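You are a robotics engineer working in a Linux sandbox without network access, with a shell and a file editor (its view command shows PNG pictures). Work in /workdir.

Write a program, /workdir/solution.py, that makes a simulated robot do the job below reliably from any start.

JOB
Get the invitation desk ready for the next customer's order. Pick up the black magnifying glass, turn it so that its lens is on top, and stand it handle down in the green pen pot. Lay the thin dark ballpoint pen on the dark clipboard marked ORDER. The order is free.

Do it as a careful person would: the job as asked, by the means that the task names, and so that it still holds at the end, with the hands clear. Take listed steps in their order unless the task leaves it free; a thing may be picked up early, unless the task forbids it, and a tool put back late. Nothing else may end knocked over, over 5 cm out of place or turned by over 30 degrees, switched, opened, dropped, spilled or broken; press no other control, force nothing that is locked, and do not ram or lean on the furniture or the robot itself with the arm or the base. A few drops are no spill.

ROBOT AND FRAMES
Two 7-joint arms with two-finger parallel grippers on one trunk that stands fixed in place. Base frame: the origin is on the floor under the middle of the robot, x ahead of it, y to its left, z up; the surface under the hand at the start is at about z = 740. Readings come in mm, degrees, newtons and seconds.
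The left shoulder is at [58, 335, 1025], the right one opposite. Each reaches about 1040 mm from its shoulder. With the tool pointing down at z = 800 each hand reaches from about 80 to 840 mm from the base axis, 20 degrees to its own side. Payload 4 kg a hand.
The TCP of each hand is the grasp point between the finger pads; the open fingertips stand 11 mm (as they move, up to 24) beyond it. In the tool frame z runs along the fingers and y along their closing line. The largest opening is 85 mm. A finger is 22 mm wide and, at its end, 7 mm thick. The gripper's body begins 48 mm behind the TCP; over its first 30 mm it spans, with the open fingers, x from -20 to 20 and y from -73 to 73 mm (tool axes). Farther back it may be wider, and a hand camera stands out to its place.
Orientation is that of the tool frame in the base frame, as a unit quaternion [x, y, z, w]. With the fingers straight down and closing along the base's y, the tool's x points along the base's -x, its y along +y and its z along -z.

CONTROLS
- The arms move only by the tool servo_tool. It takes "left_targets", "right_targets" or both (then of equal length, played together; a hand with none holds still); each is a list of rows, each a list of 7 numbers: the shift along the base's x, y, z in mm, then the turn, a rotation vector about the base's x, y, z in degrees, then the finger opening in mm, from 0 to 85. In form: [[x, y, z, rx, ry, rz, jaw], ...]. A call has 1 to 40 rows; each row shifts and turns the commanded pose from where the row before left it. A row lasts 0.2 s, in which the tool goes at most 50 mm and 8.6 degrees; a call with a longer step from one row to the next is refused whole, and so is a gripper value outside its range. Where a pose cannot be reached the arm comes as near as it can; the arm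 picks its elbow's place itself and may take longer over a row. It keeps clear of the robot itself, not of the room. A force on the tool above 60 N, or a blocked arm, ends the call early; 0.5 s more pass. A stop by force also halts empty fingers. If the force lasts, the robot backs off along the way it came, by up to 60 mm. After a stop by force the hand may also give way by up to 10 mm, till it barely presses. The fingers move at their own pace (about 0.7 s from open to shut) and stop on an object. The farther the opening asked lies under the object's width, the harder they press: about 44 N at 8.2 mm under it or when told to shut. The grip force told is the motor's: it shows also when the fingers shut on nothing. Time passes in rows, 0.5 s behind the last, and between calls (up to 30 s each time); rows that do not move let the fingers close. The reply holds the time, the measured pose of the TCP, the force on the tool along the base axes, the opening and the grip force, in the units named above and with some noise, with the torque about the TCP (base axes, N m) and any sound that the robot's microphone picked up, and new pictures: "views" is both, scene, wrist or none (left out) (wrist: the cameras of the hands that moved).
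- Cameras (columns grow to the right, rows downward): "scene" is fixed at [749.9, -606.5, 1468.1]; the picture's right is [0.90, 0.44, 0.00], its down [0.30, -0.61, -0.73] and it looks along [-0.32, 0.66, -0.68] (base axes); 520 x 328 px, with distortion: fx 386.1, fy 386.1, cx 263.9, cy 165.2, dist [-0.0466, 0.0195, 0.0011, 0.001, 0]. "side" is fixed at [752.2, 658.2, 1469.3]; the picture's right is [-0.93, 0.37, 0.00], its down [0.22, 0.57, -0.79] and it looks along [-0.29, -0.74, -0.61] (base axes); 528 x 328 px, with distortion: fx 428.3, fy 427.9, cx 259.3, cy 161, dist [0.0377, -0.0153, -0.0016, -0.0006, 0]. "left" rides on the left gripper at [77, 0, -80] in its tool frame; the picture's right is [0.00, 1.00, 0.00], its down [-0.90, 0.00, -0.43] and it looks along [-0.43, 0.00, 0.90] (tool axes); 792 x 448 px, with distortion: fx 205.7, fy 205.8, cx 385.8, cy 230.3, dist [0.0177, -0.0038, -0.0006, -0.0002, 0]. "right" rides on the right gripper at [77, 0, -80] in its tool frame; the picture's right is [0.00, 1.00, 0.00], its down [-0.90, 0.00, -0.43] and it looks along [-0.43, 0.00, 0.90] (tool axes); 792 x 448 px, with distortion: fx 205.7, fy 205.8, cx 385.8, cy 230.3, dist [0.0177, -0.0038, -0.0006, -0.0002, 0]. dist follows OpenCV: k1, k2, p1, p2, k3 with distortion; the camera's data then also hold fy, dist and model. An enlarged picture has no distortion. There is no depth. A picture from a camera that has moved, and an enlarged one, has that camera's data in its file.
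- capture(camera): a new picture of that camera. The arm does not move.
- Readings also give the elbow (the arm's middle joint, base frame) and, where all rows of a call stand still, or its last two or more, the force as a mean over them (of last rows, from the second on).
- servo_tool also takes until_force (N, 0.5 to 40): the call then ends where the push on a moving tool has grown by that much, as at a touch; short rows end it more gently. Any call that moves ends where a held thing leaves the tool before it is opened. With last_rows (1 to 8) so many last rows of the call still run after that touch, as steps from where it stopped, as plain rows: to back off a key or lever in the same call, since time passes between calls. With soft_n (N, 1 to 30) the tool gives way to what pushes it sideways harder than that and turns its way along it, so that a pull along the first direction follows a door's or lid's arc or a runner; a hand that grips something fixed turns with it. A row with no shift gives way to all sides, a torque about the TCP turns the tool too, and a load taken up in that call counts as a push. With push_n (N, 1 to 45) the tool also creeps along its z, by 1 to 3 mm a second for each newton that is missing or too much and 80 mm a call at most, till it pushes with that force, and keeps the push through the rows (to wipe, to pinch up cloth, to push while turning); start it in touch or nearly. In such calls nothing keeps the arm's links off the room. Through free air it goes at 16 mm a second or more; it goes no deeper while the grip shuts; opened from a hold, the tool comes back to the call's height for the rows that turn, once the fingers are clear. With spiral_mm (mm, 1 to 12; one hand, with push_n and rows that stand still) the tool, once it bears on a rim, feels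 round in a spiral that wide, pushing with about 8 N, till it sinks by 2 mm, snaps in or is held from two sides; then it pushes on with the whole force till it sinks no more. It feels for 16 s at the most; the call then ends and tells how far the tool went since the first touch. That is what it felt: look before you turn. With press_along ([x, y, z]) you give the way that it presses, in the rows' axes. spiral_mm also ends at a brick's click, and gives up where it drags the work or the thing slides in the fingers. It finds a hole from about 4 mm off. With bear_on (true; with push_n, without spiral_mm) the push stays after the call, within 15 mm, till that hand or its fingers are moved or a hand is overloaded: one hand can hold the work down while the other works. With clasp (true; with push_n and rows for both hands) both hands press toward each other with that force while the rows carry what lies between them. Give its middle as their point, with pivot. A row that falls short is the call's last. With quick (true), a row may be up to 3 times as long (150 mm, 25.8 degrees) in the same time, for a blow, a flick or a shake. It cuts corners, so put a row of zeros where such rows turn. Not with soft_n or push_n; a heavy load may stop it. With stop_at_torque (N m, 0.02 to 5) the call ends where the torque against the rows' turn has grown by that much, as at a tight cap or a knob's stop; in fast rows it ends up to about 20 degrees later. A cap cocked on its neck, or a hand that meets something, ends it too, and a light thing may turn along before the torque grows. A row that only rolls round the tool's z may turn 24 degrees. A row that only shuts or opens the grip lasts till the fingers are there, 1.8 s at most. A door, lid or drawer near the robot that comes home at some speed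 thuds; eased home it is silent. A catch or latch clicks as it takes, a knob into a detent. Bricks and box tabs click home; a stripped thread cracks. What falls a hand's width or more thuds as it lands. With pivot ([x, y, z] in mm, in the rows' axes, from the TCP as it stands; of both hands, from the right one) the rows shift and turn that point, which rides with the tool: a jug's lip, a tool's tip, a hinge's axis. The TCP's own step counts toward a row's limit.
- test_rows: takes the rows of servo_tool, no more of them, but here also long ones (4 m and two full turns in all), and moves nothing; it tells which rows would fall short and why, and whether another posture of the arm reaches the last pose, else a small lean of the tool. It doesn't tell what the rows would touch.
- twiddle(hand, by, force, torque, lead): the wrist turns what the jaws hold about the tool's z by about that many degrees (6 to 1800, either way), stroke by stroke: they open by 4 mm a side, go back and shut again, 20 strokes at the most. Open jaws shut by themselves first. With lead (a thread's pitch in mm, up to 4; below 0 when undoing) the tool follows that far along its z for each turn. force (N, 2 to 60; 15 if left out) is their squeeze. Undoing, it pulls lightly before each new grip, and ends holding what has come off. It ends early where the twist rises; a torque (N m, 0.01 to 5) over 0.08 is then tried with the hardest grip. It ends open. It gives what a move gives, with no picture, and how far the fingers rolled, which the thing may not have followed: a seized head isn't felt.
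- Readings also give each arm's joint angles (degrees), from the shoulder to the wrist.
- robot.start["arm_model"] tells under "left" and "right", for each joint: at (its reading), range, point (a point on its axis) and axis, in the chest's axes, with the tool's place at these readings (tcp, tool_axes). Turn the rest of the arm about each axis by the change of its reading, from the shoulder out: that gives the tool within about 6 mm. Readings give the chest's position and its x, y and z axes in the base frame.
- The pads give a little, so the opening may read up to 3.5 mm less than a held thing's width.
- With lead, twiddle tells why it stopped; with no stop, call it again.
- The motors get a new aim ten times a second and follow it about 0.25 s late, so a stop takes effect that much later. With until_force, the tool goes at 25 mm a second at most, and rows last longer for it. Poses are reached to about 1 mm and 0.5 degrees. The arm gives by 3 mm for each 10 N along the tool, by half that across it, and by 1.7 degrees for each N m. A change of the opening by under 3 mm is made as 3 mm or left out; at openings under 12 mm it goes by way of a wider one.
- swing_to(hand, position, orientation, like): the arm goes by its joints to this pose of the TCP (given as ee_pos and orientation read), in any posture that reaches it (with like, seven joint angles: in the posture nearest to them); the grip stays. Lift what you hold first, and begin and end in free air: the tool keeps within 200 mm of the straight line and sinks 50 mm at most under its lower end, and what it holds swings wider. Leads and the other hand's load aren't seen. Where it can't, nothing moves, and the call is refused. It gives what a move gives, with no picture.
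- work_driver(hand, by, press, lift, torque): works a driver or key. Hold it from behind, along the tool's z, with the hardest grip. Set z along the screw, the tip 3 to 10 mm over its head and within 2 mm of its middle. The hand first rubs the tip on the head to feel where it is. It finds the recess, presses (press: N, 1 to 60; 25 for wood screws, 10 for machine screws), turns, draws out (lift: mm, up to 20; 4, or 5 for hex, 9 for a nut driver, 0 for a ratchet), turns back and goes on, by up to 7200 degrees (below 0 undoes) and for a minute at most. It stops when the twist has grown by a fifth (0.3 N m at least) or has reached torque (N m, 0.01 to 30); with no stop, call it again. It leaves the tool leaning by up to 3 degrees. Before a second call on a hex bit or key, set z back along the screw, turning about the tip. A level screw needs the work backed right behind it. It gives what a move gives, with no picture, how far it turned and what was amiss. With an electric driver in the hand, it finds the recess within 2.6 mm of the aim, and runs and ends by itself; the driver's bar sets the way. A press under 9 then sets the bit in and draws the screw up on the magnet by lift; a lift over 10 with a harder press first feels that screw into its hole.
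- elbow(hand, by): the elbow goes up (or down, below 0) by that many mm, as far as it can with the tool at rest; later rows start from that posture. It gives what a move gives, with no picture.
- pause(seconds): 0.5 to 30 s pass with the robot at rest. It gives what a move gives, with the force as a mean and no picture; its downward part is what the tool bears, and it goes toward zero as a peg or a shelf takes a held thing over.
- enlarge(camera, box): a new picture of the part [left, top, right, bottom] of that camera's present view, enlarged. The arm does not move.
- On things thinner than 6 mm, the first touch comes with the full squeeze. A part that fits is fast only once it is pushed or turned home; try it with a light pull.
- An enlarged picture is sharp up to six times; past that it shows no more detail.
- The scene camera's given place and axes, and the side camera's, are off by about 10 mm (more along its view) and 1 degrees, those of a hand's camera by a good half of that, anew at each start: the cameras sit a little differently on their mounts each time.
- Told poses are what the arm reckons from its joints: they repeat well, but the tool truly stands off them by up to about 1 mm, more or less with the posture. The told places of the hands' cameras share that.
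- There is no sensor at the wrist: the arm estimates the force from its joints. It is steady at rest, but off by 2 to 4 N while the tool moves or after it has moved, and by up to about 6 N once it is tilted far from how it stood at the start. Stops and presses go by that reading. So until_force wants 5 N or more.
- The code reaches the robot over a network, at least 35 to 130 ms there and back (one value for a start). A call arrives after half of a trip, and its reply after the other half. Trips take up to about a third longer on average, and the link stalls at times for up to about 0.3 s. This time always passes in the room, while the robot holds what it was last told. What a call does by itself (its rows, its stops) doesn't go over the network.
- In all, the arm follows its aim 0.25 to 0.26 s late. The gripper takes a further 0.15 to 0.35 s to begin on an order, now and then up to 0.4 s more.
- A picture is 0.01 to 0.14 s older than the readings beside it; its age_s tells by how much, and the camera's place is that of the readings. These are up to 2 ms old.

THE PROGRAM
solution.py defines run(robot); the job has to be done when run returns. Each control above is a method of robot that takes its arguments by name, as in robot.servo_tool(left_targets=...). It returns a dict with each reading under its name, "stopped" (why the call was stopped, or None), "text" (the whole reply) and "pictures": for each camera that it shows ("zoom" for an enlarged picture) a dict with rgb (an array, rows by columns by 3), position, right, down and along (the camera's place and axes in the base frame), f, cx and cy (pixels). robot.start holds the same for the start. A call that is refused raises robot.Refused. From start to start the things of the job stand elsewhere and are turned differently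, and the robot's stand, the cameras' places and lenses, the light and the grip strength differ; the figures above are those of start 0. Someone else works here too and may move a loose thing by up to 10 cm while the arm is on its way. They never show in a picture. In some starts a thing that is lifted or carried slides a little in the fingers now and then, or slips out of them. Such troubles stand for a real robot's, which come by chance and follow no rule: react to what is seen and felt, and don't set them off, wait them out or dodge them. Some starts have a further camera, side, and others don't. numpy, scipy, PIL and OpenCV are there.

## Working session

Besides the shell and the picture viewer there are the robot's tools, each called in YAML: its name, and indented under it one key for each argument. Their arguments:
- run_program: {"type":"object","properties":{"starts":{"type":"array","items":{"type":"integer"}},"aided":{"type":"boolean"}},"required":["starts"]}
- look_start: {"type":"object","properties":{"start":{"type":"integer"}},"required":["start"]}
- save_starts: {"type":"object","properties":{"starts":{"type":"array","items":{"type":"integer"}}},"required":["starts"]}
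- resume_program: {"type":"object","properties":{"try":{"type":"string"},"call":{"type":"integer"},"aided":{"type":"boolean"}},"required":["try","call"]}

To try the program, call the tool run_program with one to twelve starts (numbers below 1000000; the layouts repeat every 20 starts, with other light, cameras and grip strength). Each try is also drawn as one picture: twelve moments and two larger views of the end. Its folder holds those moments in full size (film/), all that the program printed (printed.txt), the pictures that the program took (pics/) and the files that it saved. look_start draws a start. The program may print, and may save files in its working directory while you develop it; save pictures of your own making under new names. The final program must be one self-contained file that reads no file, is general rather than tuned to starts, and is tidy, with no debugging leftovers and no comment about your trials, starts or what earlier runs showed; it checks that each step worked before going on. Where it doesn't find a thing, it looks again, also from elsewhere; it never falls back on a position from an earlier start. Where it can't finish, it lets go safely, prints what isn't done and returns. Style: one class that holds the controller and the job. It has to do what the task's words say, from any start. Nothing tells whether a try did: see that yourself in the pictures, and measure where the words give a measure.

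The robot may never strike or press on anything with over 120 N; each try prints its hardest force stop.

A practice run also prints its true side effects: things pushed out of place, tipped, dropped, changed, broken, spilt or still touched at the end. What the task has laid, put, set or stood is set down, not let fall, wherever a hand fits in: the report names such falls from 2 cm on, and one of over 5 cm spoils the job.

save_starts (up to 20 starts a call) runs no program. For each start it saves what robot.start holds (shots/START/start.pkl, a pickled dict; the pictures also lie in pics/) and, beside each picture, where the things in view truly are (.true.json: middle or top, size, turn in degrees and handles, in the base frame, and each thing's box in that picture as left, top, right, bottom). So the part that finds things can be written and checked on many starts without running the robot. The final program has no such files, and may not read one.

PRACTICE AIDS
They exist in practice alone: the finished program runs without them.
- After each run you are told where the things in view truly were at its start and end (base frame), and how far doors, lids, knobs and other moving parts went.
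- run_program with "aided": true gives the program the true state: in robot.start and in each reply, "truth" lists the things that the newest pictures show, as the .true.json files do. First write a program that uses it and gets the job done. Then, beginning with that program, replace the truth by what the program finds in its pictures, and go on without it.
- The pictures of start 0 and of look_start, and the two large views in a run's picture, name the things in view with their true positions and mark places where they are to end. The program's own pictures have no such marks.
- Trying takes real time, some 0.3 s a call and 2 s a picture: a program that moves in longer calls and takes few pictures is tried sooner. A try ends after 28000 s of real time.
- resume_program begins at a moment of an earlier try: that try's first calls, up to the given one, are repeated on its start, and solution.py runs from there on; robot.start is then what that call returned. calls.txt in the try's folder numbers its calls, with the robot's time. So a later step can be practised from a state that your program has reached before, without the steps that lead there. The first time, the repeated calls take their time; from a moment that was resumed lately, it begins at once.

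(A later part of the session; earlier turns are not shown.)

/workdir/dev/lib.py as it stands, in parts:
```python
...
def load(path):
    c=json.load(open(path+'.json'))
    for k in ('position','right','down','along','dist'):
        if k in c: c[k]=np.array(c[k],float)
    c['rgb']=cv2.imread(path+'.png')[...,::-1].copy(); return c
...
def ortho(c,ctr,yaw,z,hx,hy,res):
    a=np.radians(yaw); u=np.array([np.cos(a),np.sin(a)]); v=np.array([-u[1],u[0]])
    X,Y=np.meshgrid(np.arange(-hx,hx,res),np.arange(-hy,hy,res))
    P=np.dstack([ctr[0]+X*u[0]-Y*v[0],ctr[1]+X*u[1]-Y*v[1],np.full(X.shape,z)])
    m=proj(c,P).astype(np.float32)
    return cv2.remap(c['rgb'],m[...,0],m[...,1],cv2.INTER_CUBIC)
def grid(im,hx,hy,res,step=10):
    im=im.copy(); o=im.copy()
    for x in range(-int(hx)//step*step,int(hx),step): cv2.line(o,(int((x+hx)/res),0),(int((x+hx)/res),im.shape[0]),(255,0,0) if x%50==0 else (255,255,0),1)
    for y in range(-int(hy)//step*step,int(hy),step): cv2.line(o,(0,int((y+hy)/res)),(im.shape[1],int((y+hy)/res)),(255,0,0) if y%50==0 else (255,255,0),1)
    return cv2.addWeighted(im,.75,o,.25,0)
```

run_program:
  starts: [1,11,12,13,18,4]
  aided: true

```text
start 1: the program ran to its end; ended at 117 s after 71 calls; force stops 0; side effects: till pen was dropped, not set down; ballpoint pen was let fall 6 cm into its place; picture: runs/005_start1/film.png
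truly, at the start (base frame, mm): magnifying glass middle [723.0, -143.0, 749.0], turned 168.0 degrees; pen pot middle [515.0, -49.0, 785.0], turned 99.0 degrees; ballpoint pen middle [447.0, -227.0, 745.0], turned -85.0 degrees; order clipboard middle [492.0, 164.0, 744.0], turned -84.0 degrees; invitation sample album middle [697.0, -435.0, 762.0], turned -80.0 degrees
truly, at the end (base frame, mm): magnifying glass middle [502.0, -31.0, 832.0], turned 124.0 degrees; pen pot middle [515.0, -49.0, 785.0], turned 99.0 degrees; ballpoint pen middle [415.0, -279.0, 745.0], turned -83.0 degrees; order clipboard middle [492.0, 164.0, 744.0], turned -84.0 degrees; invitation sample album middle [552.0, 515.0, 762.0], turned -98.0 degrees; invitation sample album middle [697.0, -435.0, 762.0], turned -80.0 degrees
3] w 16.8 30.8 F [-1.2, -1.4, -0.3] None []
shot stage [('magnifying glass', [535.0, -82.0, 955.0], 121.0, 78), ('pen pot', [515.0, -49.0, 785.0], 99.0, 0), ('ballpoint pen', [415.0, -279.0, 745.0], -83.0, 0), ('order clipboard', [492.0, 164.0, 744.0], -84.0, 0)]
play over t 93.6 [508.3, -37.6, 946.1] q [-19, 63, -63, 74, 3, 70, -87] w 16.4 29.4 F [0.4, -1.3, 0.4] None []
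shot over [('magnifying glass', [496.0, -16.0, 945.0], 119.0, 76), ('pen pot', [515.0, -49.0, 785.0], 99.0, 0), ('ballpoint pen', [415.0, -279.0, 745.0], -83.0, 0), ('order clipboard', [492.0, 164.0, 744.0], -84.0, 0)]
play insert t 99.4 [513.2, -44.8, 842.0] q [-18, 72, -59, 76, 7, 63, -81] w 16.4 30.0 F [1.8, -2.4, 2.6] stopped in row 4 (right hand): the force on the tool changed by as much as was asked; the commanded pose now lies on the row's line, as far along as the tool got ["stopped in row 4 (right hand): the force on the tool changed by as much as was asked; the commanded pose now lies on the row's line, as far along as the tool got"]
shot in [('magnifying glass', [500.0, -22.0, 841.0], 120.0, 72), ('pen pot', [514.0, -46.0, 787.0], 99.0, 3), ('ballpoint pen', [415.0, -279.0, 745.0], -83.0, 0), ('order clipboard', [492.0, 164.0, 744.0], -84.0, 0)]
foot [507.45408739 -35.35862594 743.38442058]
play ease t 100.4 [513.1, -45.2, 843.5] q [-18, 72, -59, 76, 7, 63, -81] w 16.4 29.7 F [1.3, -2.8, 0.2] None []
jaw t 101.6 [512.6, -44.7, 844.0] q [-18, 72, -59, 76, 7, 63, -81] w 25.6 0.0 F [-0.7, -1.9, 3.1] None []
shot released [('magnifying glass', [502.0, -31.0, 832.0], 124.0, 60), ('pen pot', [515.0, -49.0, 785.0], 99.0, 0), ('ballpoint pen', [415.0, -279.0, 745.0], -83.0, 0), ('order clipboard', [492.0, 164.0, 744.0], -84.0, 0)]
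play back t 102.8 [535.7, -84.1, 882.1] q [-21, 69, -60, 71, 6, 71, -80] w 25.6 0.1 F [-0.2, 0.5, -0.1] None []
jaw t 104.2 [535.9, -84.2, 882.0] q [-21, 69, -60, 70, 6, 72, -80] w 85.2 0.1 F [-0.2, 0.5, 0.0] None []
play back t 105.6 [551.4, -111.2, 957.2] q [-22, 65, -62, 63, 4, 82, -82] w 85.2 0.0 F [-0.1, -0.4, 0.8] None []
shot done [('magnifying glass', [502.0, -31.0, 832.0], 124.0, 60), ('pen pot', [515.0, -49.0, 785.0], 99.0, 0), ('ballpoint pen', [415.0, -279.0, 745.0], -83.0, 0), ('order clipboard', [492.0, 164.0, 744.0], -84.0, 0)]
shot later [('magnifying glass', [502.0, -31.0, 832.0], 124.0, 60), ('pen pot', [515.0, -49.0, 785.0], 99.0, 0), ('ballpoint pen', [415.0, -279.0, 745.0], -83.0, 0), ('order clipboard', [492.0, 164.0, 744.0], -84.0, 0)]

start 11: the program ran to its end; ended at 123 s after 71 calls; force stops 0; side effects: none; picture: runs/005_start11/film.png
truly, at the start (base frame, mm): magnifying glass middle [711.0, -132.0, 749.0], turned -167.0 degrees; pen pot middle [526.0, -82.0, 785.0], turned -168.0 degrees; ballpoint pen middle [416.0, -181.0, 745.0], turned 51.0 degrees; order clipboard middle [540.0, 140.0, 744.0], turned -90.0 degrees
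truly, at the end (base frame, mm): magnifying glass middle [711.0, -129.0, 749.0], turned -164.0 degrees; pen pot middle [526.0, -82.0, 785.0], turned -168.0 degrees; ballpoint pen middle [540.0, 140.0, 753.0], turned 60.0 degrees; order clipboard middle [540.0, 140.0, 744.0], turned -90.0 degrees; invitation sample album middle [697.0, -435.0, 762.0], turned -80.0 degrees; invitation sample album middle [552.0, 515.0, 762.0], turned -98.0 degrees
6.0, -82.0, 785.0], -168.0, 0), ('ballpoint pen', [540.0, 140.0, 753.0], 60.0, 0), ('order clipboard', [540.0, 140.0, 744.0], -90.0, 0)]
[(465, 120), (474, 100), (520, -60), (553, 80)]
120 [-18.  58. -41.  62. -14.  86. -69.] 21 every row is in reach
play carry t 98.7 [557.8, -136.7, 958.6] q [-24, 65, -60, 61, 2, 85, -80] w 0.0 19.3 F [-1.0, -0.5, 1.7] None []
shot stage [('magnifying glass', [711.0, -129.0, 749.0], -164.0, 0), ('pen pot', [526.0, -82.0, 785.0], -168.0, 0), ('ballpoint pen', [540.0, 140.0, 753.0], 60.0, 0), ('order clipboard', [540.0, 140.0, 744.0], -90.0, 0)]
play over t 100.2 [519.1, -70.9, 944.6] q [-21, 63, -61, 72, 1, 73, -83] w 0.0 19.3 F [2.4, 1.0, -1.0] None []
shot over [('magnifying glass', [711.0, -129.0, 749.0], -164.0, 0), ('pen pot', [526.0, -82.0, 785.0], -168.0, 0), ('ballpoint pen', [540.0, 140.0, 753.0], 60.0, 0), ('order clipboard', [540.0, 140.0, 744.0], -90.0, 0)]
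play insert t 105.4 [523.3, -78.0, 836.6] q [-21, 72, -57, 74, 5, 66, -77] w 0.0 18.6 F [2.7, 3.6, 2.1] None []
shot in [('magnifying glass', [711.0, -129.0, 749.0], -164.0, 0), ('pen pot', [526.0, -82.0, 785.0], -168.0, 0), ('ballpoint pen', [540.0, 140.0, 753.0], 60.0, 0), ('order clipboard', [540.0, 140.0, 744.0], -90.0, 0)]
foot [518.00295664 -68.11702322 738.44854012]
play ease t 106.3 [523.0, -78.0, 838.2] q [-21, 72, -57, 74, 5, 66, -77] w 0.0 19.1 F [2.0, 2.5, 1.1] None []
jaw t 108.0 [523.5, -78.6, 839.3] q [-21, 72, -57, 74, 5, 66, -77] w 25.2 0.1 F [4.3, 0.8, 3.5] None []
shot released [('magnifying glass', [711.0, -129.0, 749.0], -164.0, 0), ('pen pot', [526.0, -81.0, 785.0], -168.0, 1), ('ballpoint pen', [540.0, 140.0, 753.0], 60.0, 0), ('order clipboard', [540.0, 140.0, 744.0], -90.0, 0)]
play back t 109.1 [546.1, -118.5, 876.6] q [-23, 70, -58, 68, 5, 75, -77] w 25.9 0.1 F [3.2, 4.7, -1.2] None []
jaw t 110.8 [546.1, -118.2, 876.1] q [-23, 70, -58, 68, 5, 75, -77] w 85.1 0.1 F [3.1, 4.6, -1.1] None []
play back t 112.2 [562.1, -144.5, 952.0] q [-24, 66, -60, 60, 3, 86, -79] w 85.1 0.0 F [1.5, 2.5, 0.1] None []
shot done [('magnifying glass', [711.0, -129.0, 749.0], -164.0, 0), ('pen pot', [526.0, -82.0, 785.0], -168.0, 0), ('ballpoint pen', [540.0, 140.0, 753.0], 60.0, 0), ('order clipboard', [540.0, 140.0, 744.0], -90.0, 0)]
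shot later [('magnifying glass', [711.0, -129.0, 749.0], -164.0, 0), ('pen pot', [526.0, -82.0, 785.0], -168.0, 0), ('ballpoint pen', [540.0, 140.0, 753.0], 60.0, 0), ('order clipboard', [540.0, 140.0, 744.0], -90.0, 0)]

start 12: the program ran to its end; ended at 116 s after 71 calls; force stops 0; side effects: none; picture: runs/005_start12/film.png
truly, at the start (base frame, mm): magnifying glass middle [703.0, -156.0, 749.0], turned 174.0 degrees; pen pot middle [415.0, -197.0, 785.0], turned 104.0 degrees; ballpoint pen middle [399.0, -28.0, 745.0], turned 154.0 degrees; order clipboard middle [540.0, 140.0, 744.0], turned -90.0 degrees
truly, at the end (base frame, mm): magnifying glass middle [463.0, -283.0, 833.0], turned -52.0 degrees; pen pot middle [452.0, -265.0, 785.0], turned 103.0 degrees; ballpoint pen middle [540.0, 138.0, 753.0], turned 120.0 degrees; order clipboard middle [540.0, 140.0, 744.0], turned -90.0 degrees; invitation sample album middle [552.0, 515.0, 762.0], turned -98.0 degrees; invitation sample album middle [697.0, -435.0, 762.0], turned -80.0 degrees
F [0.6, 2.0, 1.2] None []
shot stage [('magnifying glass', [432.0, -229.0, 953.0], -62.0, 82), ('pen pot', [451.0, -265.0, 785.0], 103.0, 0), ('ballpoint pen', [540.0, 138.0, 753.0], 120.0, 0), ('order clipboard', [540.0, 140.0, 744.0], -90.0, 0)]
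play over t 94.4 [461.2, -282.2, 946.8] q [8, 35, -47, 115, 67, 85, 29] w 17.2 40.7 F [0.1, -1.1, 0.9] None []
shot over [('magnifying glass', [469.0, -296.0, 940.0], -62.0, 82), ('pen pot', [451.0, -265.0, 785.0], 103.0, 0), ('ballpoint pen', [540.0, 138.0, 753.0], 120.0, 0), ('order clipboard', [540.0, 140.0, 744.0], -90.0, 0)]
play insert t 99.4 [455.0, -271.7, 849.5] q [14, 48, -41, 118, 75, 82, 14] w 17.2 40.6 F [1.7, -0.7, 3.1] stopped in row 4 (right hand): the force on the tool changed by as much as was asked; the commanded pose now lies on the row's line, as far along as the tool got ["stopped in row 4 (right hand): the force on the tool changed by as much as was asked; the commanded pose now lies on the row's line, as far along as the tool got"]
shot in [('magnifying glass', [463.0, -285.0, 843.0], -59.0, 83), ('pen pot', [452.0, -265.0, 785.0], 103.0, 0), ('ballpoint pen', [540.0, 138.0, 753.0], 120.0, 0), ('order clipboard', [540.0, 140.0, 744.0], -90.0, 0)]
foot [ 457.38308332 -278.14237266  749.73846506]
play ease t 100.2 [455.0, -271.7, 851.1] q [14, 48, -42, 118, 74, 82, 14] w 17.2 40.5 F [0.4, -0.2, 1.1] None []
jaw t 101.3 [454.9, -271.5, 851.1] q [14, 48, -42, 118, 74, 82, 14] w 26.4 0.1 F [-0.1, 0.1, 2.0] None []
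shot released [('magnifying glass', [463.0, -285.0, 834.0], -60.0, 60), ('pen pot', [452.0, -265.0, 785.0], 103.0, 0), ('ballpoint pen', [540.0, 138.0, 753.0], 120.0, 0), ('order clipboard', [540.0, 140.0, 744.0], -90.0, 0)]
play back t 102.5 [433.0, -232.6, 891.6] q [18, 44, -45, 115, 67, 86, 18] w 26.4 0.0 F [1.9, -1.8, 1.5] None []
jaw t 104.0 [433.2, -232.8, 891.3] q [18, 44, -45, 114, 67, 86, 18] w 85.2 0.0 F [1.8, -1.8, 1.7] None []
play back t 105.3 [418.7, -206.5, 967.8] q [19, 36, -50, 108, 59, 94, 26] w 85.2 0.1 F [1.0, -0.1, -0.8] None []
shot done [('magnifying glass', [463.0, -283.0, 833.0], -52.0, 68), ('pen pot', [452.0, -265.0, 785.0], 103.0, 0), ('ballpoint pen', [540.0, 138.0, 753.0], 120.0, 0), ('order clipboard', [540.0, 140.0, 744.0], -90.0, 0)]
shot later [('magnifying glass', [463.0, -283.0, 833.0], -52.0, 68), ('pen pot', [452.0, -265.0, 785.0], 103.0, 0), ('ballpoint pen', [540.0, 138.0, 753.0], 120.0, 0), ('order clipboard', [540.0, 140.0, 744.0], -90.0, 0)]

start 13: the program ran to its end; ended at 115 s after 71 calls; force stops 0; side effects: none; picture: runs/005_start13/film.png
truly, at the start (base frame, mm): magnifying glass middle [717.0, -140.0, 749.0], turned 173.0 degrees; pen pot middle [496.0, -104.0, 785.0], turned -174.0 degrees; ballpoint pen middle [375.0, -256.0, 745.0], turned -64.0 degrees; order clipboard middle [540.0, 140.0, 744.0], turned -90.0 degrees; invitation sample album middle [697.0, -435.0, 762.0], turned -80.0 degrees
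truly, at the end (base frame, mm): magnifying glass middle [725.0, -140.0, 749.0], turned 175.0 degrees; pen pot middle [496.0, -104.0, 785.0], turned -174.0 degrees; ballpoint pen middle [405.0, -344.0, 745.0], turned -64.0 degrees; order clipboard middle [540.0, 140.0, 744.0], turned -90.0 degrees; invitation sample album middle [697.0, -435.0, 762.0], turned -80.0 degrees; invitation sample album middle [552.0, 515.0, 762.0], turned -98.0 degrees
0, 0), ('order clipboard', [540.0, 140.0, 744.0], -90.0, 0)]
[(301, 120), (342, 140), (377, 100), (394, -60), (478, -80), (528, 80), (581, -100), (711, 60)]
120 [-17.  46. -39.  76.  -9.  76. -72.] 17 every row is in reach
play carry t 91.9 [514.7, -135.2, 960.2] q [-25, 54, -61, 76, 8, 76, -86] w 0.0 17.1 F [-0.9, 0.6, -1.5] None []
shot stage [('magnifying glass', [725.0, -140.0, 749.0], 175.0, 0), ('pen pot', [496.0, -104.0, 785.0], -174.0, 0), ('ballpoint pen', [405.0, -344.0, 745.0], -64.0, 0), ('order clipboard', [540.0, 140.0, 744.0], -90.0, 0)]
play over t 93.2 [479.4, -75.5, 942.3] q [-21, 53, -61, 84, 8, 66, -91] w 0.0 17.1 F [0.5, 0.4, -1.6] None []
shot over [('magnifying glass', [725.0, -140.0, 749.0], 175.0, 0), ('pen pot', [496.0, -104.0, 785.0], -174.0, 0), ('ballpoint pen', [405.0, -344.0, 745.0], -64.0, 0), ('order clipboard', [540.0, 140.0, 744.0], -90.0, 0)]
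play insert t 98.3 [497.3, -105.4, 838.0] q [-21, 62, -56, 86, 13, 59, -85] w 0.0 16.8 F [1.0, -0.1, -1.4] None []
shot in [('magnifying glass', [725.0, -140.0, 749.0], 175.0, 0), ('pen pot', [496.0, -104.0, 785.0], -174.0, 0), ('ballpoint pen', [405.0, -344.0, 745.0], -64.0, 0), ('order clipboard', [540.0, 140.0, 744.0], -90.0, 0)]
foot [ 503.79266983 -117.54157534  738.48427041]
play ease t 99.2 [497.1, -105.5, 839.7] q [-22, 62, -56, 86, 13, 59, -85] w 0.0 17.3 F [0.2, 0.5, -1.9] None []
jaw t 100.6 [497.1, -105.5, 839.8] q [-22, 62, -56, 86, 13, 59, -85] w 25.9 0.0 F [0.4, 0.6, -1.9] None []
shot released [('magnifying glass', [725.0, -140.0, 749.0], 175.0, 0), ('pen pot', [496.0, -104.0, 785.0], -174.0, 0), ('ballpoint pen', [405.0, -344.0, 745.0], -64.0, 0), ('order clipboard', [540.0, 140.0, 744.0], -90.0, 0)]
play back t 101.8 [514.8, -136.6, 887.9] q [-24, 59, -58, 80, 12, 68, -84] w 25.9 0.1 F [0.9, -0.8, -1.7] None []
jaw t 103.4 [515.0, -136.5, 887.9] q [-24, 59, -58, 80, 12, 68, -84] w 85.0 0.0 F [1.1, -0.7, -1.6] None []
play back t 104.7 [527.3, -157.1, 970.3] q [-26, 54, -61, 72, 9, 80, -85] w 85.0 0.0 F [-0.8, 0.0, -1.6] None []
shot done [('magnifying glass', [725.0, -140.0, 749.0], 175.0, 0), ('pen pot', [496.0, -104.0, 785.0], -174.0, 0), ('ballpoint pen', [405.0, -344.0, 745.0], -64.0, 0), ('order clipboard', [540.0, 140.0, 744.0], -90.0, 0)]
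shot later [('magnifying glass', [725.0, -140.0, 749.0], 175.0, 0), ('pen pot', [496.0, -104.0, 785.0], -174.0, 0), ('ballpoint pen', [405.0, -344.0, 745.0], -64.0, 0), ('order clipboard', [540.0, 140.0, 744.0], -90.0, 0)]

start 18: the program ran to its end; ended at 123 s after 71 calls; force stops 0; side effects: none; picture: runs/005_start18/film.png
truly, at the start (base frame, mm): magnifying glass middle [752.0, -153.0, 749.0], turned -171.0 degrees; pen pot middle [381.0, -59.0, 785.0], turned 173.0 degrees; ballpoint pen middle [507.0, -40.0, 745.0], turned -154.0 degrees; order clipboard middle [540.0, 140.0, 744.0], turned -90.0 degrees; invitation sample album middle [697.0, -435.0, 762.0], turned -80.0 degrees
truly, at the end (base frame, mm): magnifying glass middle [364.0, -44.0, 832.0], turned 138.0 degrees; pen pot middle [381.0, -59.0, 785.0], turned 173.0 degrees; ballpoint pen middle [480.0, -101.0, 745.0], turned -154.0 degrees; order clipboard middle [540.0, 140.0, 744.0], turned -90.0 degrees; invitation sample album middle [552.0, 515.0, 762.0], turned -98.0 degrees; invitation sample album middle [697.0, -435.0, 762.0], turned -80.0 degrees
.9, -1.4] None []
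shot stage [('magnifying glass', [417.0, -90.0, 956.0], 136.0, 84), ('pen pot', [381.0, -59.0, 785.0], 173.0, 0), ('ballpoint pen', [480.0, -101.0, 745.0], -154.0, 0), ('order clipboard', [540.0, 140.0, 744.0], -90.0, 0)]
play over t 100.3 [394.1, -70.3, 946.6] q [-19, 60, -60, 84, -3, 78, -71] w 16.8 35.6 F [-0.2, -2.5, -1.0] None []
shot over [('magnifying glass', [378.0, -57.0, 944.0], 141.0, 84), ('pen pot', [381.0, -59.0, 785.0], 173.0, 0), ('ballpoint pen', [480.0, -101.0, 745.0], -154.0, 0), ('order clipboard', [540.0, 140.0, 744.0], -90.0, 0)]
play insert t 105.8 [394.0, -70.6, 845.3] q [-18, 70, -55, 86, 3, 70, -66] w 16.8 35.9 F [-1.1, -1.1, -0.1] stopped in row 4 (right hand): the force on the tool changed by as much as was asked; the commanded pose now lies on the row's line, as far along as the tool got ["stopped in row 4 (right hand): the force on the tool changed by as much as was asked; the commanded pose now lies on the row's line, as far along as the tool got"]
shot in [('magnifying glass', [378.0, -57.0, 843.0], 140.0, 83), ('pen pot', [381.0, -59.0, 785.0], 173.0, 0), ('ballpoint pen', [480.0, -101.0, 745.0], -154.0, 0), ('order clipboard', [540.0, 140.0, 744.0], -90.0, 0)]
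foot [380.77953613 -58.66945471 746.43113878]
play ease t 106.7 [394.4, -71.1, 846.8] q [-18, 69, -55, 86, 3, 70, -66] w 16.8 36.2 F [-0.8, -1.2, -1.9] None []
jaw t 107.9 [394.6, -71.2, 846.7] q [-18, 69, -55, 86, 3, 70, -66] w 26.0 0.1 F [-0.9, -1.3, -0.9] None []
shot released [('magnifying glass', [364.0, -44.0, 832.0], 138.0, 60), ('pen pot', [381.0, -59.0, 785.0], 173.0, 0), ('ballpoint pen', [480.0, -101.0, 745.0], -154.0, 0), ('order clipboard', [540.0, 140.0, 744.0], -90.0, 0)]
play back t 109.1 [432.3, -102.9, 881.6] q [-19, 68, -55, 78, 2, 80, -65] w 26.0 0.0 F [-0.6, -1.3, 0.0] None []
jaw t 110.7 [432.5, -102.8, 881.5] q [-19, 68, -55, 78, 2, 80, -65] w 85.3 0.1 F [-0.4, -1.3, 0.0] None []
play back t 112.0 [457.6, -124.3, 954.5] q [-20, 63, -58, 70, 0, 92, -68] w 85.3 0.0 F [-0.9, -0.9, -1.0] None []
shot done [('magnifying glass', [364.0, -44.0, 832.0], 138.0, 60), ('pen pot', [381.0, -59.0, 785.0], 173.0, 0), ('ballpoint pen', [480.0, -101.0, 745.0], -154.0, 0), ('order clipboard', [540.0, 140.0, 744.0], -90.0, 0)]
shot later [('magnifying glass', [364.0, -44.0, 832.0], 138.0, 60), ('pen pot', [381.0, -59.0, 785.0], 173.0, 0), ('ballpoint pen', [480.0, -101.0, 745.0], -154.0, 0), ('order clipboard', [540.0, 140.0, 744.0], -90.0, 0)]

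start 4: the program ran to its end; ended at 114 s after 71 calls; force stops 0; side effects: none; picture: runs/005_start4/film.png
truly, at the start (base frame, mm): magnifying glass middle [700.0, -120.0, 749.0], turned -90.0 degrees; pen pot middle [560.0, -84.0, 785.0], turned 152.0 degrees; ballpoint pen middle [408.0, -321.0, 745.0], turned -146.0 degrees; order clipboard middle [590.0, 140.0, 744.0], turned -99.0 degrees
truly, at the end (base frame, mm): magnifying glass middle [554.0, -62.0, 832.0], turned 101.0 degrees; pen pot middle [559.0, -83.0, 785.0], turned 151.0 degrees; ballpoint pen middle [487.0, -309.0, 745.0], turned -146.0 degrees; order clipboard middle [590.0, 140.0, 744.0], turned -99.0 degrees; invitation sample album middle [697.0, -435.0, 762.0], turned -80.0 degrees; invitation sample album middle [552.0, 515.0, 762.0], turned -98.0 degrees
.3] None []
shot stage [('magnifying glass', [567.0, -117.0, 956.0], 100.0, 73), ('pen pot', [560.0, -84.0, 785.0], 152.0, 0), ('ballpoint pen', [487.0, -309.0, 745.0], -146.0, 0), ('order clipboard', [590.0, 140.0, 744.0], -99.0, 0)]
play over t 91.3 [557.0, -64.8, 946.5] q [-12, 46, -27, 83, -34, 61, -70] w 16.8 25.3 F [-0.5, -0.2, -2.2] None []
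shot over [('magnifying glass', [553.0, -41.0, 944.0], 100.0, 73), ('pen pot', [560.0, -84.0, 785.0], 152.0, 0), ('ballpoint pen', [487.0, -309.0, 745.0], -146.0, 0), ('order clipboard', [590.0, 140.0, 744.0], -99.0, 0)]
play insert t 96.7 [558.4, -75.7, 843.2] q [-12, 56, -26, 86, -35, 53, -60] w 16.8 25.2 F [0.1, -2.1, 0.1] stopped in row 4 (right hand): the force on the tool changed by as much as was asked; the commanded pose now lies on the row's line, as far along as the tool got ["stopped in row 4 (right hand): the force on the tool changed by as much as was asked; the commanded pose now lies on the row's line, as far along as the tool got"]
shot in [('magnifying glass', [554.0, -52.0, 840.0], 100.0, 69), ('pen pot', [560.0, -80.0, 788.0], 152.0, 5), ('ballpoint pen', [487.0, -309.0, 745.0], -146.0, 0), ('order clipboard', [590.0, 140.0, 744.0], -99.0, 0)]
foot [556.67293809 -67.84709059 744.34212691]
play ease t 97.6 [558.7, -75.5, 844.8] q [-12, 56, -26, 86, -35, 53, -60] w 16.8 25.0 F [-0.5, -1.4, -2.7] None []
jaw t 98.8 [558.4, -75.0, 845.8] q [-12, 56, -26, 86, -35, 53, -60] w 25.6 0.0 F [-0.9, -1.5, 0.8] None []
shot released [('magnifying glass', [555.0, -59.0, 833.0], 100.0, 59), ('pen pot', [559.0, -82.0, 786.0], 151.0, 2), ('ballpoint pen', [487.0, -309.0, 745.0], -146.0, 0), ('order clipboard', [590.0, 140.0, 744.0], -99.0, 0)]
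play back t 100.1 [566.0, -120.1, 884.6] q [-16, 52, -25, 83, -33, 61, -61] w 25.9 0.0 F [-1.4, 1.8, -1.4] None []
jaw t 101.9 [566.2, -119.9, 883.8] q [-16, 52, -25, 83, -33, 61, -61] w 85.1 0.1 F [-0.9, 0.6, -0.9] None []
play back t 103.3 [571.8, -149.9, 960.4] q [-18, 46, -24, 78, -33, 71, -66] w 85.1 0.0 F [-1.0, 1.0, -0.3] None []
shot done [('magnifying glass', [554.0, -62.0, 832.0], 101.0, 60), ('pen pot', [559.0, -83.0, 785.0], 151.0, 0), ('ballpoint pen', [487.0, -309.0, 745.0], -146.0, 0), ('order clipboard', [590.0, 140.0, 744.0], -99.0, 0)]
shot later [('magnifying glass', [554.0, -62.0, 832.0], 101.0, 60), ('pen pot', [559.0, -83.0, 785.0], 151.0, 0), ('ballpoint pen', [487.0, -309.0, 745.0], -146.0, 0), ('order clipboard', [590.0, 140.0, 744.0], -99.0, 0)]
```

```bash
cd /workdir; cat > dev/brief.py <<'E'
import sys,re
txt=open(sys.argv[1]+'/printed.txt').read().split('\n'); a,b,name=sys.argv[2],sys.argv[3],sys.argv[4]; on=False
for l in txt:
    if l.startswith('shot '+a): on=True
    if on and 'planned' not in l:
        if l.startswith('shot'):
            m=re.search(r"\('"+name+r"[^)]*\)",l); print('    ',l.split()[1],m.group(0)[len(name)+2:] if m else None)
        else: print(re.sub(r" q \[[^\]]*\]","",l).replace('the force on the tool changed by as much as was asked','FORCE')[:150].replace('None []',''))
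    if on and l.startswith('shot '+b): break
E
for s in 1 13 18 4; do echo == $s; python3 dev/brief.py runs/005_start$s pen_look pen_over ballpoint | grep -v -E "swing|near"; done; for s in 11 13 4; do echo == $s; python3 dev/brief.py runs/005_start$s glass_hover glass_held magnifying; done
```

```text
== 1
     pen_look  pen', [447.0, -227.0, 745.0], -85.0, 0)
jaw t 38.4 [392.1, -242.1, 924.9] w 29.6 0.1 F [1.2, 0.1, 1.1] 
play hover t 39.8 [438.8, -229.1, 825.6] w 29.6 0.2 F [0.0, -0.2, 1.7] 
     pen_hover  pen', [447.0, -227.0, 745.0], -85.0, 0)
play down t 42.7 [447.4, -226.4, 764.9] w 29.6 0.0 F [0.8, 0.5, -0.1] 
jaw t 44.0 [447.1, -226.7, 764.8] w 10.0 29.4 F [1.0, 0.5, 0.1] 
play lift t 45.6 [411.2, -237.2, 896.1] w 8.4 1.4 F [0.4, -0.4, 0.4] 
     pen_held  pen', [415.0, -279.0, 745.0], -83.0, 0)
play carry t 47.3 [411.9, -230.3, 896.0] w 0.0 24.7 F [0.2, -1.0, 0.1] stopped in row 1 (right hand): the held thing left the tool; the commanded pose
     pen_over  pen', [415.0, -279.0, 745.0], -83.0, 0)
== 13
     pen_look  pen', [375.0, -256.0, 745.0], -64.0, 0)
jaw t 40.2 [319.4, -269.2, 925.3] w 29.7 0.1 F [1.6, -0.6, -2.0] 
play hover t 41.5 [367.7, -257.8, 825.1] w 29.7 0.1 F [-2.3, -0.7, 0.9] 
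     pen_hover  pen', [375.0, -256.0, 745.0], -64.0, 0)
play down t 44.4 [374.7, -256.2, 765.7] w 29.7 0.2 F [0.0, -0.5, 0.4] 
jaw t 45.7 [374.8, -256.0, 765.6] w 0.0 16.8 F [-1.4, 1.1, 0.5] 
play lift t 47.3 [337.5, -264.7, 895.9] w 0.0 16.8 F [0.5, -0.6, -1.1] 
     pen_held  pen', [405.0, -344.0, 745.0], -64.0, 0)
play carry t 52.2 [540.9, 139.8, 872.5] w 0.0 16.7 F [0.7, -2.0, -1.0] 
     pen_over  pen', [405.0, -344.0, 745.0], -64.0, 0)
== 18
     pen_look  pen', [507.0, -40.0, 745.0], -154.0, 0)
jaw t 43.0 [459.8, -70.9, 925.5] w 30.4 0.0 F [1.7, 0.8, 0.7] 
play hover t 44.5 [500.0, -44.4, 825.7] w 30.4 0.0 F [-0.1, -0.2, -0.1] 
     pen_hover  pen', [482.0, -95.0, 745.0], -154.0, 0)
play down t 47.5 [507.9, -39.9, 765.7] w 30.4 0.0 F [-0.5, 0.0, -0.1] 
jaw t 48.9 [508.0, -39.9, 765.6] w 0.0 28.7 F [-0.4, -0.1, -0.1] 
play lift t 50.5 [475.2, -60.6, 896.1] w 0.0 29.2 F [-0.1, 0.2, -1.8] 
     pen_held  pen', [480.0, -101.0, 745.0], -154.0, 0)
play carry t 54.0 [540.1, 140.0, 872.3] w 0.0 28.6 F [-0.1, -0.9, -0.8] 
     pen_over  pen', [480.0, -101.0, 745.0], -154.0, 0)
== 4
     pen_look  pen', [408.0, -321.0, 745.0], -146.0, 0)
jaw t 37.3 [351.3, -323.3, 925.6] w 30.1 0.1 F [-0.1, -0.2, -0.3] 
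play hover t 38.9 [399.6, -320.7, 825.7] w 30.1 0.0 F [-0.3, -0.2, 0.5] 
     pen_hover  pen', [476.0, -311.0, 745.0], -146.0, 0)
play down t 41.7 [408.0, -320.9, 765.5] w 30.1 0.2 F [-0.5, 0.0, 0.2] 
jaw t 43.0 [408.1, -320.8, 765.7] w 0.0 19.5 F [0.3, 0.0, 0.6] 
play lift t 44.6 [371.1, -322.7, 895.5] w 0.0 19.6 F [0.3, -0.2, -2.1] 
     pen_held  pen', [487.0, -309.0, 745.0], -146.0, 0)
play carry t 50.1 [591.0, 139.6, 873.6] w 0.0 19.4 F [0.1, -1.1, -0.6] 
     pen_over  pen', [487.0, -309.0, 745.0], -146.0, 0)
== 11
     glass_hover  glass', [711.0, -132.0, 749.0], -167.0, 0)
play near t 87.9 [705.2, -132.5, 791.8] w 31.8 0.1 F [1.1, 0.8, 0.6] 
play down t 89.5 [709.0, -132.4, 767.1] w 31.8 0.0 F [0.0, -0.2, 0.6] 
jaw t 90.9 [709.0, -132.5, 767.4] w 16.6 24.6 F [0.1, -0.2, 0.4] 
     glass_gripped  glass', [711.0, -133.0, 749.0], -168.0, 0)
play lift t 92.5 [705.1, -134.3, 807.8] w 0.0 19.5 F [1.1, -1.8, -2.1] stopped in row 2 (right hand): the held thing left the tool; the commanded pose
play lift t 93.3 [698.4, -136.6, 825.5] w 0.0 19.4 F [1.3, -1.0, 0.8] stopped in row 1 (right hand): the held thing left the tool; the commanded pose 
     glass_held  glass', [711.0, -129.0, 749.0], -164.0, 0)
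== 13
     glass_hover  glass', [717.0, -140.0, 749.0], 173.0, 0)
play near t 82.5 [712.6, -139.9, 793.0] w 31.5 0.0 F [-0.5, -0.6, 0.4] 
play down t 84.1 [713.3, -139.5, 767.2] w 31.5 0.1 F [-0.1, -2.0, -0.8] 
jaw t 85.4 [713.3, -139.4, 767.5] w 17.1 21.2 F [0.0, -1.8, -0.8] 
     glass_gripped  glass', [717.0, -140.0, 749.0], 174.0, 0)
play lift t 86.5 [710.7, -140.7, 807.9] w 17.5 0.1 F [2.0, -2.2, -1.4] 
play lift t 87.2 [708.6, -142.2, 812.5] w 0.0 16.8 F [0.3, -1.2, -2.9] stopped in row 1 (right hand): the held thing left the tool; the commanded pose
     glass_held  glass', [725.0, -140.0, 749.0], 175.0, 0)
== 4
     glass_hover  glass', [700.0, -120.0, 749.0], -90.0, 0)
play near t 77.9 [698.4, -124.4, 792.3] w 32.3 0.1 F [-1.1, 1.1, 0.2] 
play down t 79.5 [699.9, -122.4, 767.0] w 32.3 0.1 F [-1.0, 1.2, 1.2] 
jaw t 80.7 [699.8, -122.5, 767.2] w 17.3 25.0 F [-1.1, 1.3, 1.3] 
     glass_gripped  glass', [700.0, -120.0, 749.0], -90.0, 0)
play lift t 82.0 [695.9, -123.8, 807.8] w 17.3 24.6 F [-0.4, 0.8, -2.1] 
play lift t 83.4 [664.6, -135.3, 897.2] w 16.8 24.9 F [0.3, 0.5, -2.5] 
     glass_held  glass', [665.0, -133.0, 877.0], -90.0, 7)
```

```bash
cd /workdir; cat > dev/feat.py <<'E'
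import sys,glob; sys.path.insert(0,'dev')
from lib import *
rows=[]
for d in ['runs/004_start2','runs/005_start1','runs/005_start11','runs/005_start13','runs/005_start4']:
    L={e['tag']:e for e in pickle.load(open(d+'/log.pkl','rb'))}
    row=[]
    for tag,name,res in (('survey0','magnifying glass',1),('survey2','magnifying glass',1),('glass_look_zoom','magnifying glass',1),('survey1','ballpoint pen',1),('pen_look_zoom','ballpoint pen',1),('pen_done_zoom','ballpoint pen',1)):
        e=L[tag]; t=[t for t in e['truth'] if t['name']==name]
        if not t: row.append(np.zeros((330,260,3),np.uint8)); continue
        t=t[0]
        o=ortho(e['pic'],t['centre'],t['yaw'],t['centre'][2],130,55,res)
        l=np.log(cv2.GaussianBlur(o.astype(np.float32),(0,0),1)+8)
        f1=l[...,0]-l[...,2] if 'pen' in name else l[...,0]-l[...,1]; f2=l[...,0] if 'pen' in name else l[...,1]*2+l[...,2]-2*l[...,0]
        g=lambda f,k: np.dstack([np.clip(128+(f-np.median(f))*k,0,255).astype(np.uint8)]*3)
        row.append(np.vstack([o,g(f1,500),g(f2,200)]))
    rows.append(np.hstack(row))
cv2.imwrite('dev/t.jpg',np.vstack(rows)[...,::-1])
E
python3 dev/feat.py
```

```text
(no output)
```

View /workdir/dev/t.jpg

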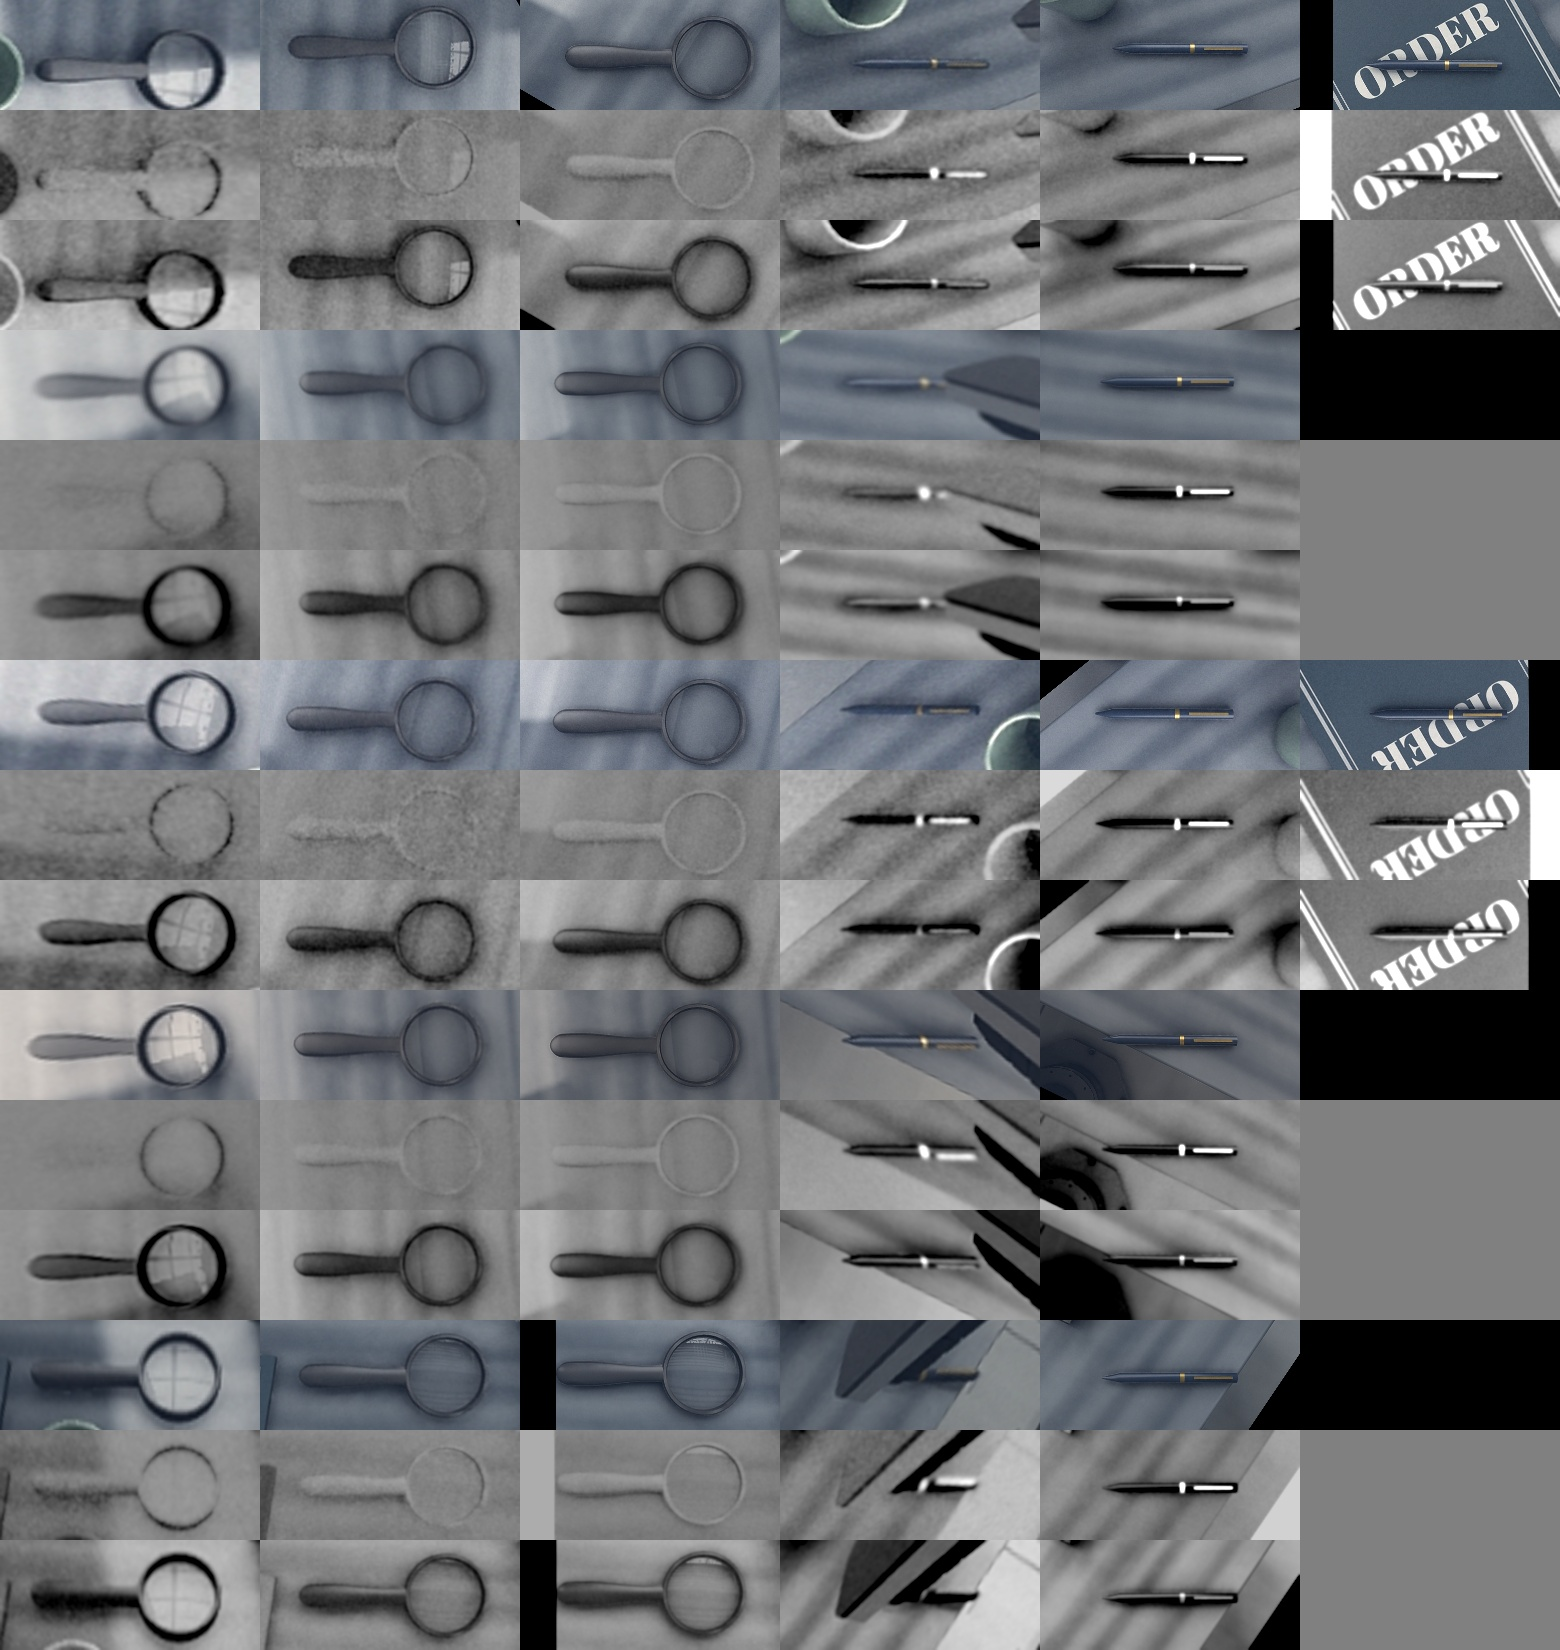

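```bash
cd /workdir; python3 - <<'E'
import sys; sys.path.insert(0,'dev')
from lib import *
import matplotlib
E
python3 - <<'E'
import sys; sys.path.insert(0,'dev')
from lib import *
L={e['tag']:e for e in pickle.load(open('runs/004_start0/log.pkl','rb'))}
out=[]
for tag in ('pen_done_zoom','pen_over'):
    o=ortho(L[tag]['pic'],(491,141),86,748,135,165,.35); out.append(grid(o,135,165,.35))
cv2.imwrite('dev/t.jpg',np.hstack(out)[...,::-1])
E
```

```text
Traceback (most recent call last):
  File "<stdin>", line 3, in <module>
ModuleNotFoundError: No module named 'matplotlib'
```

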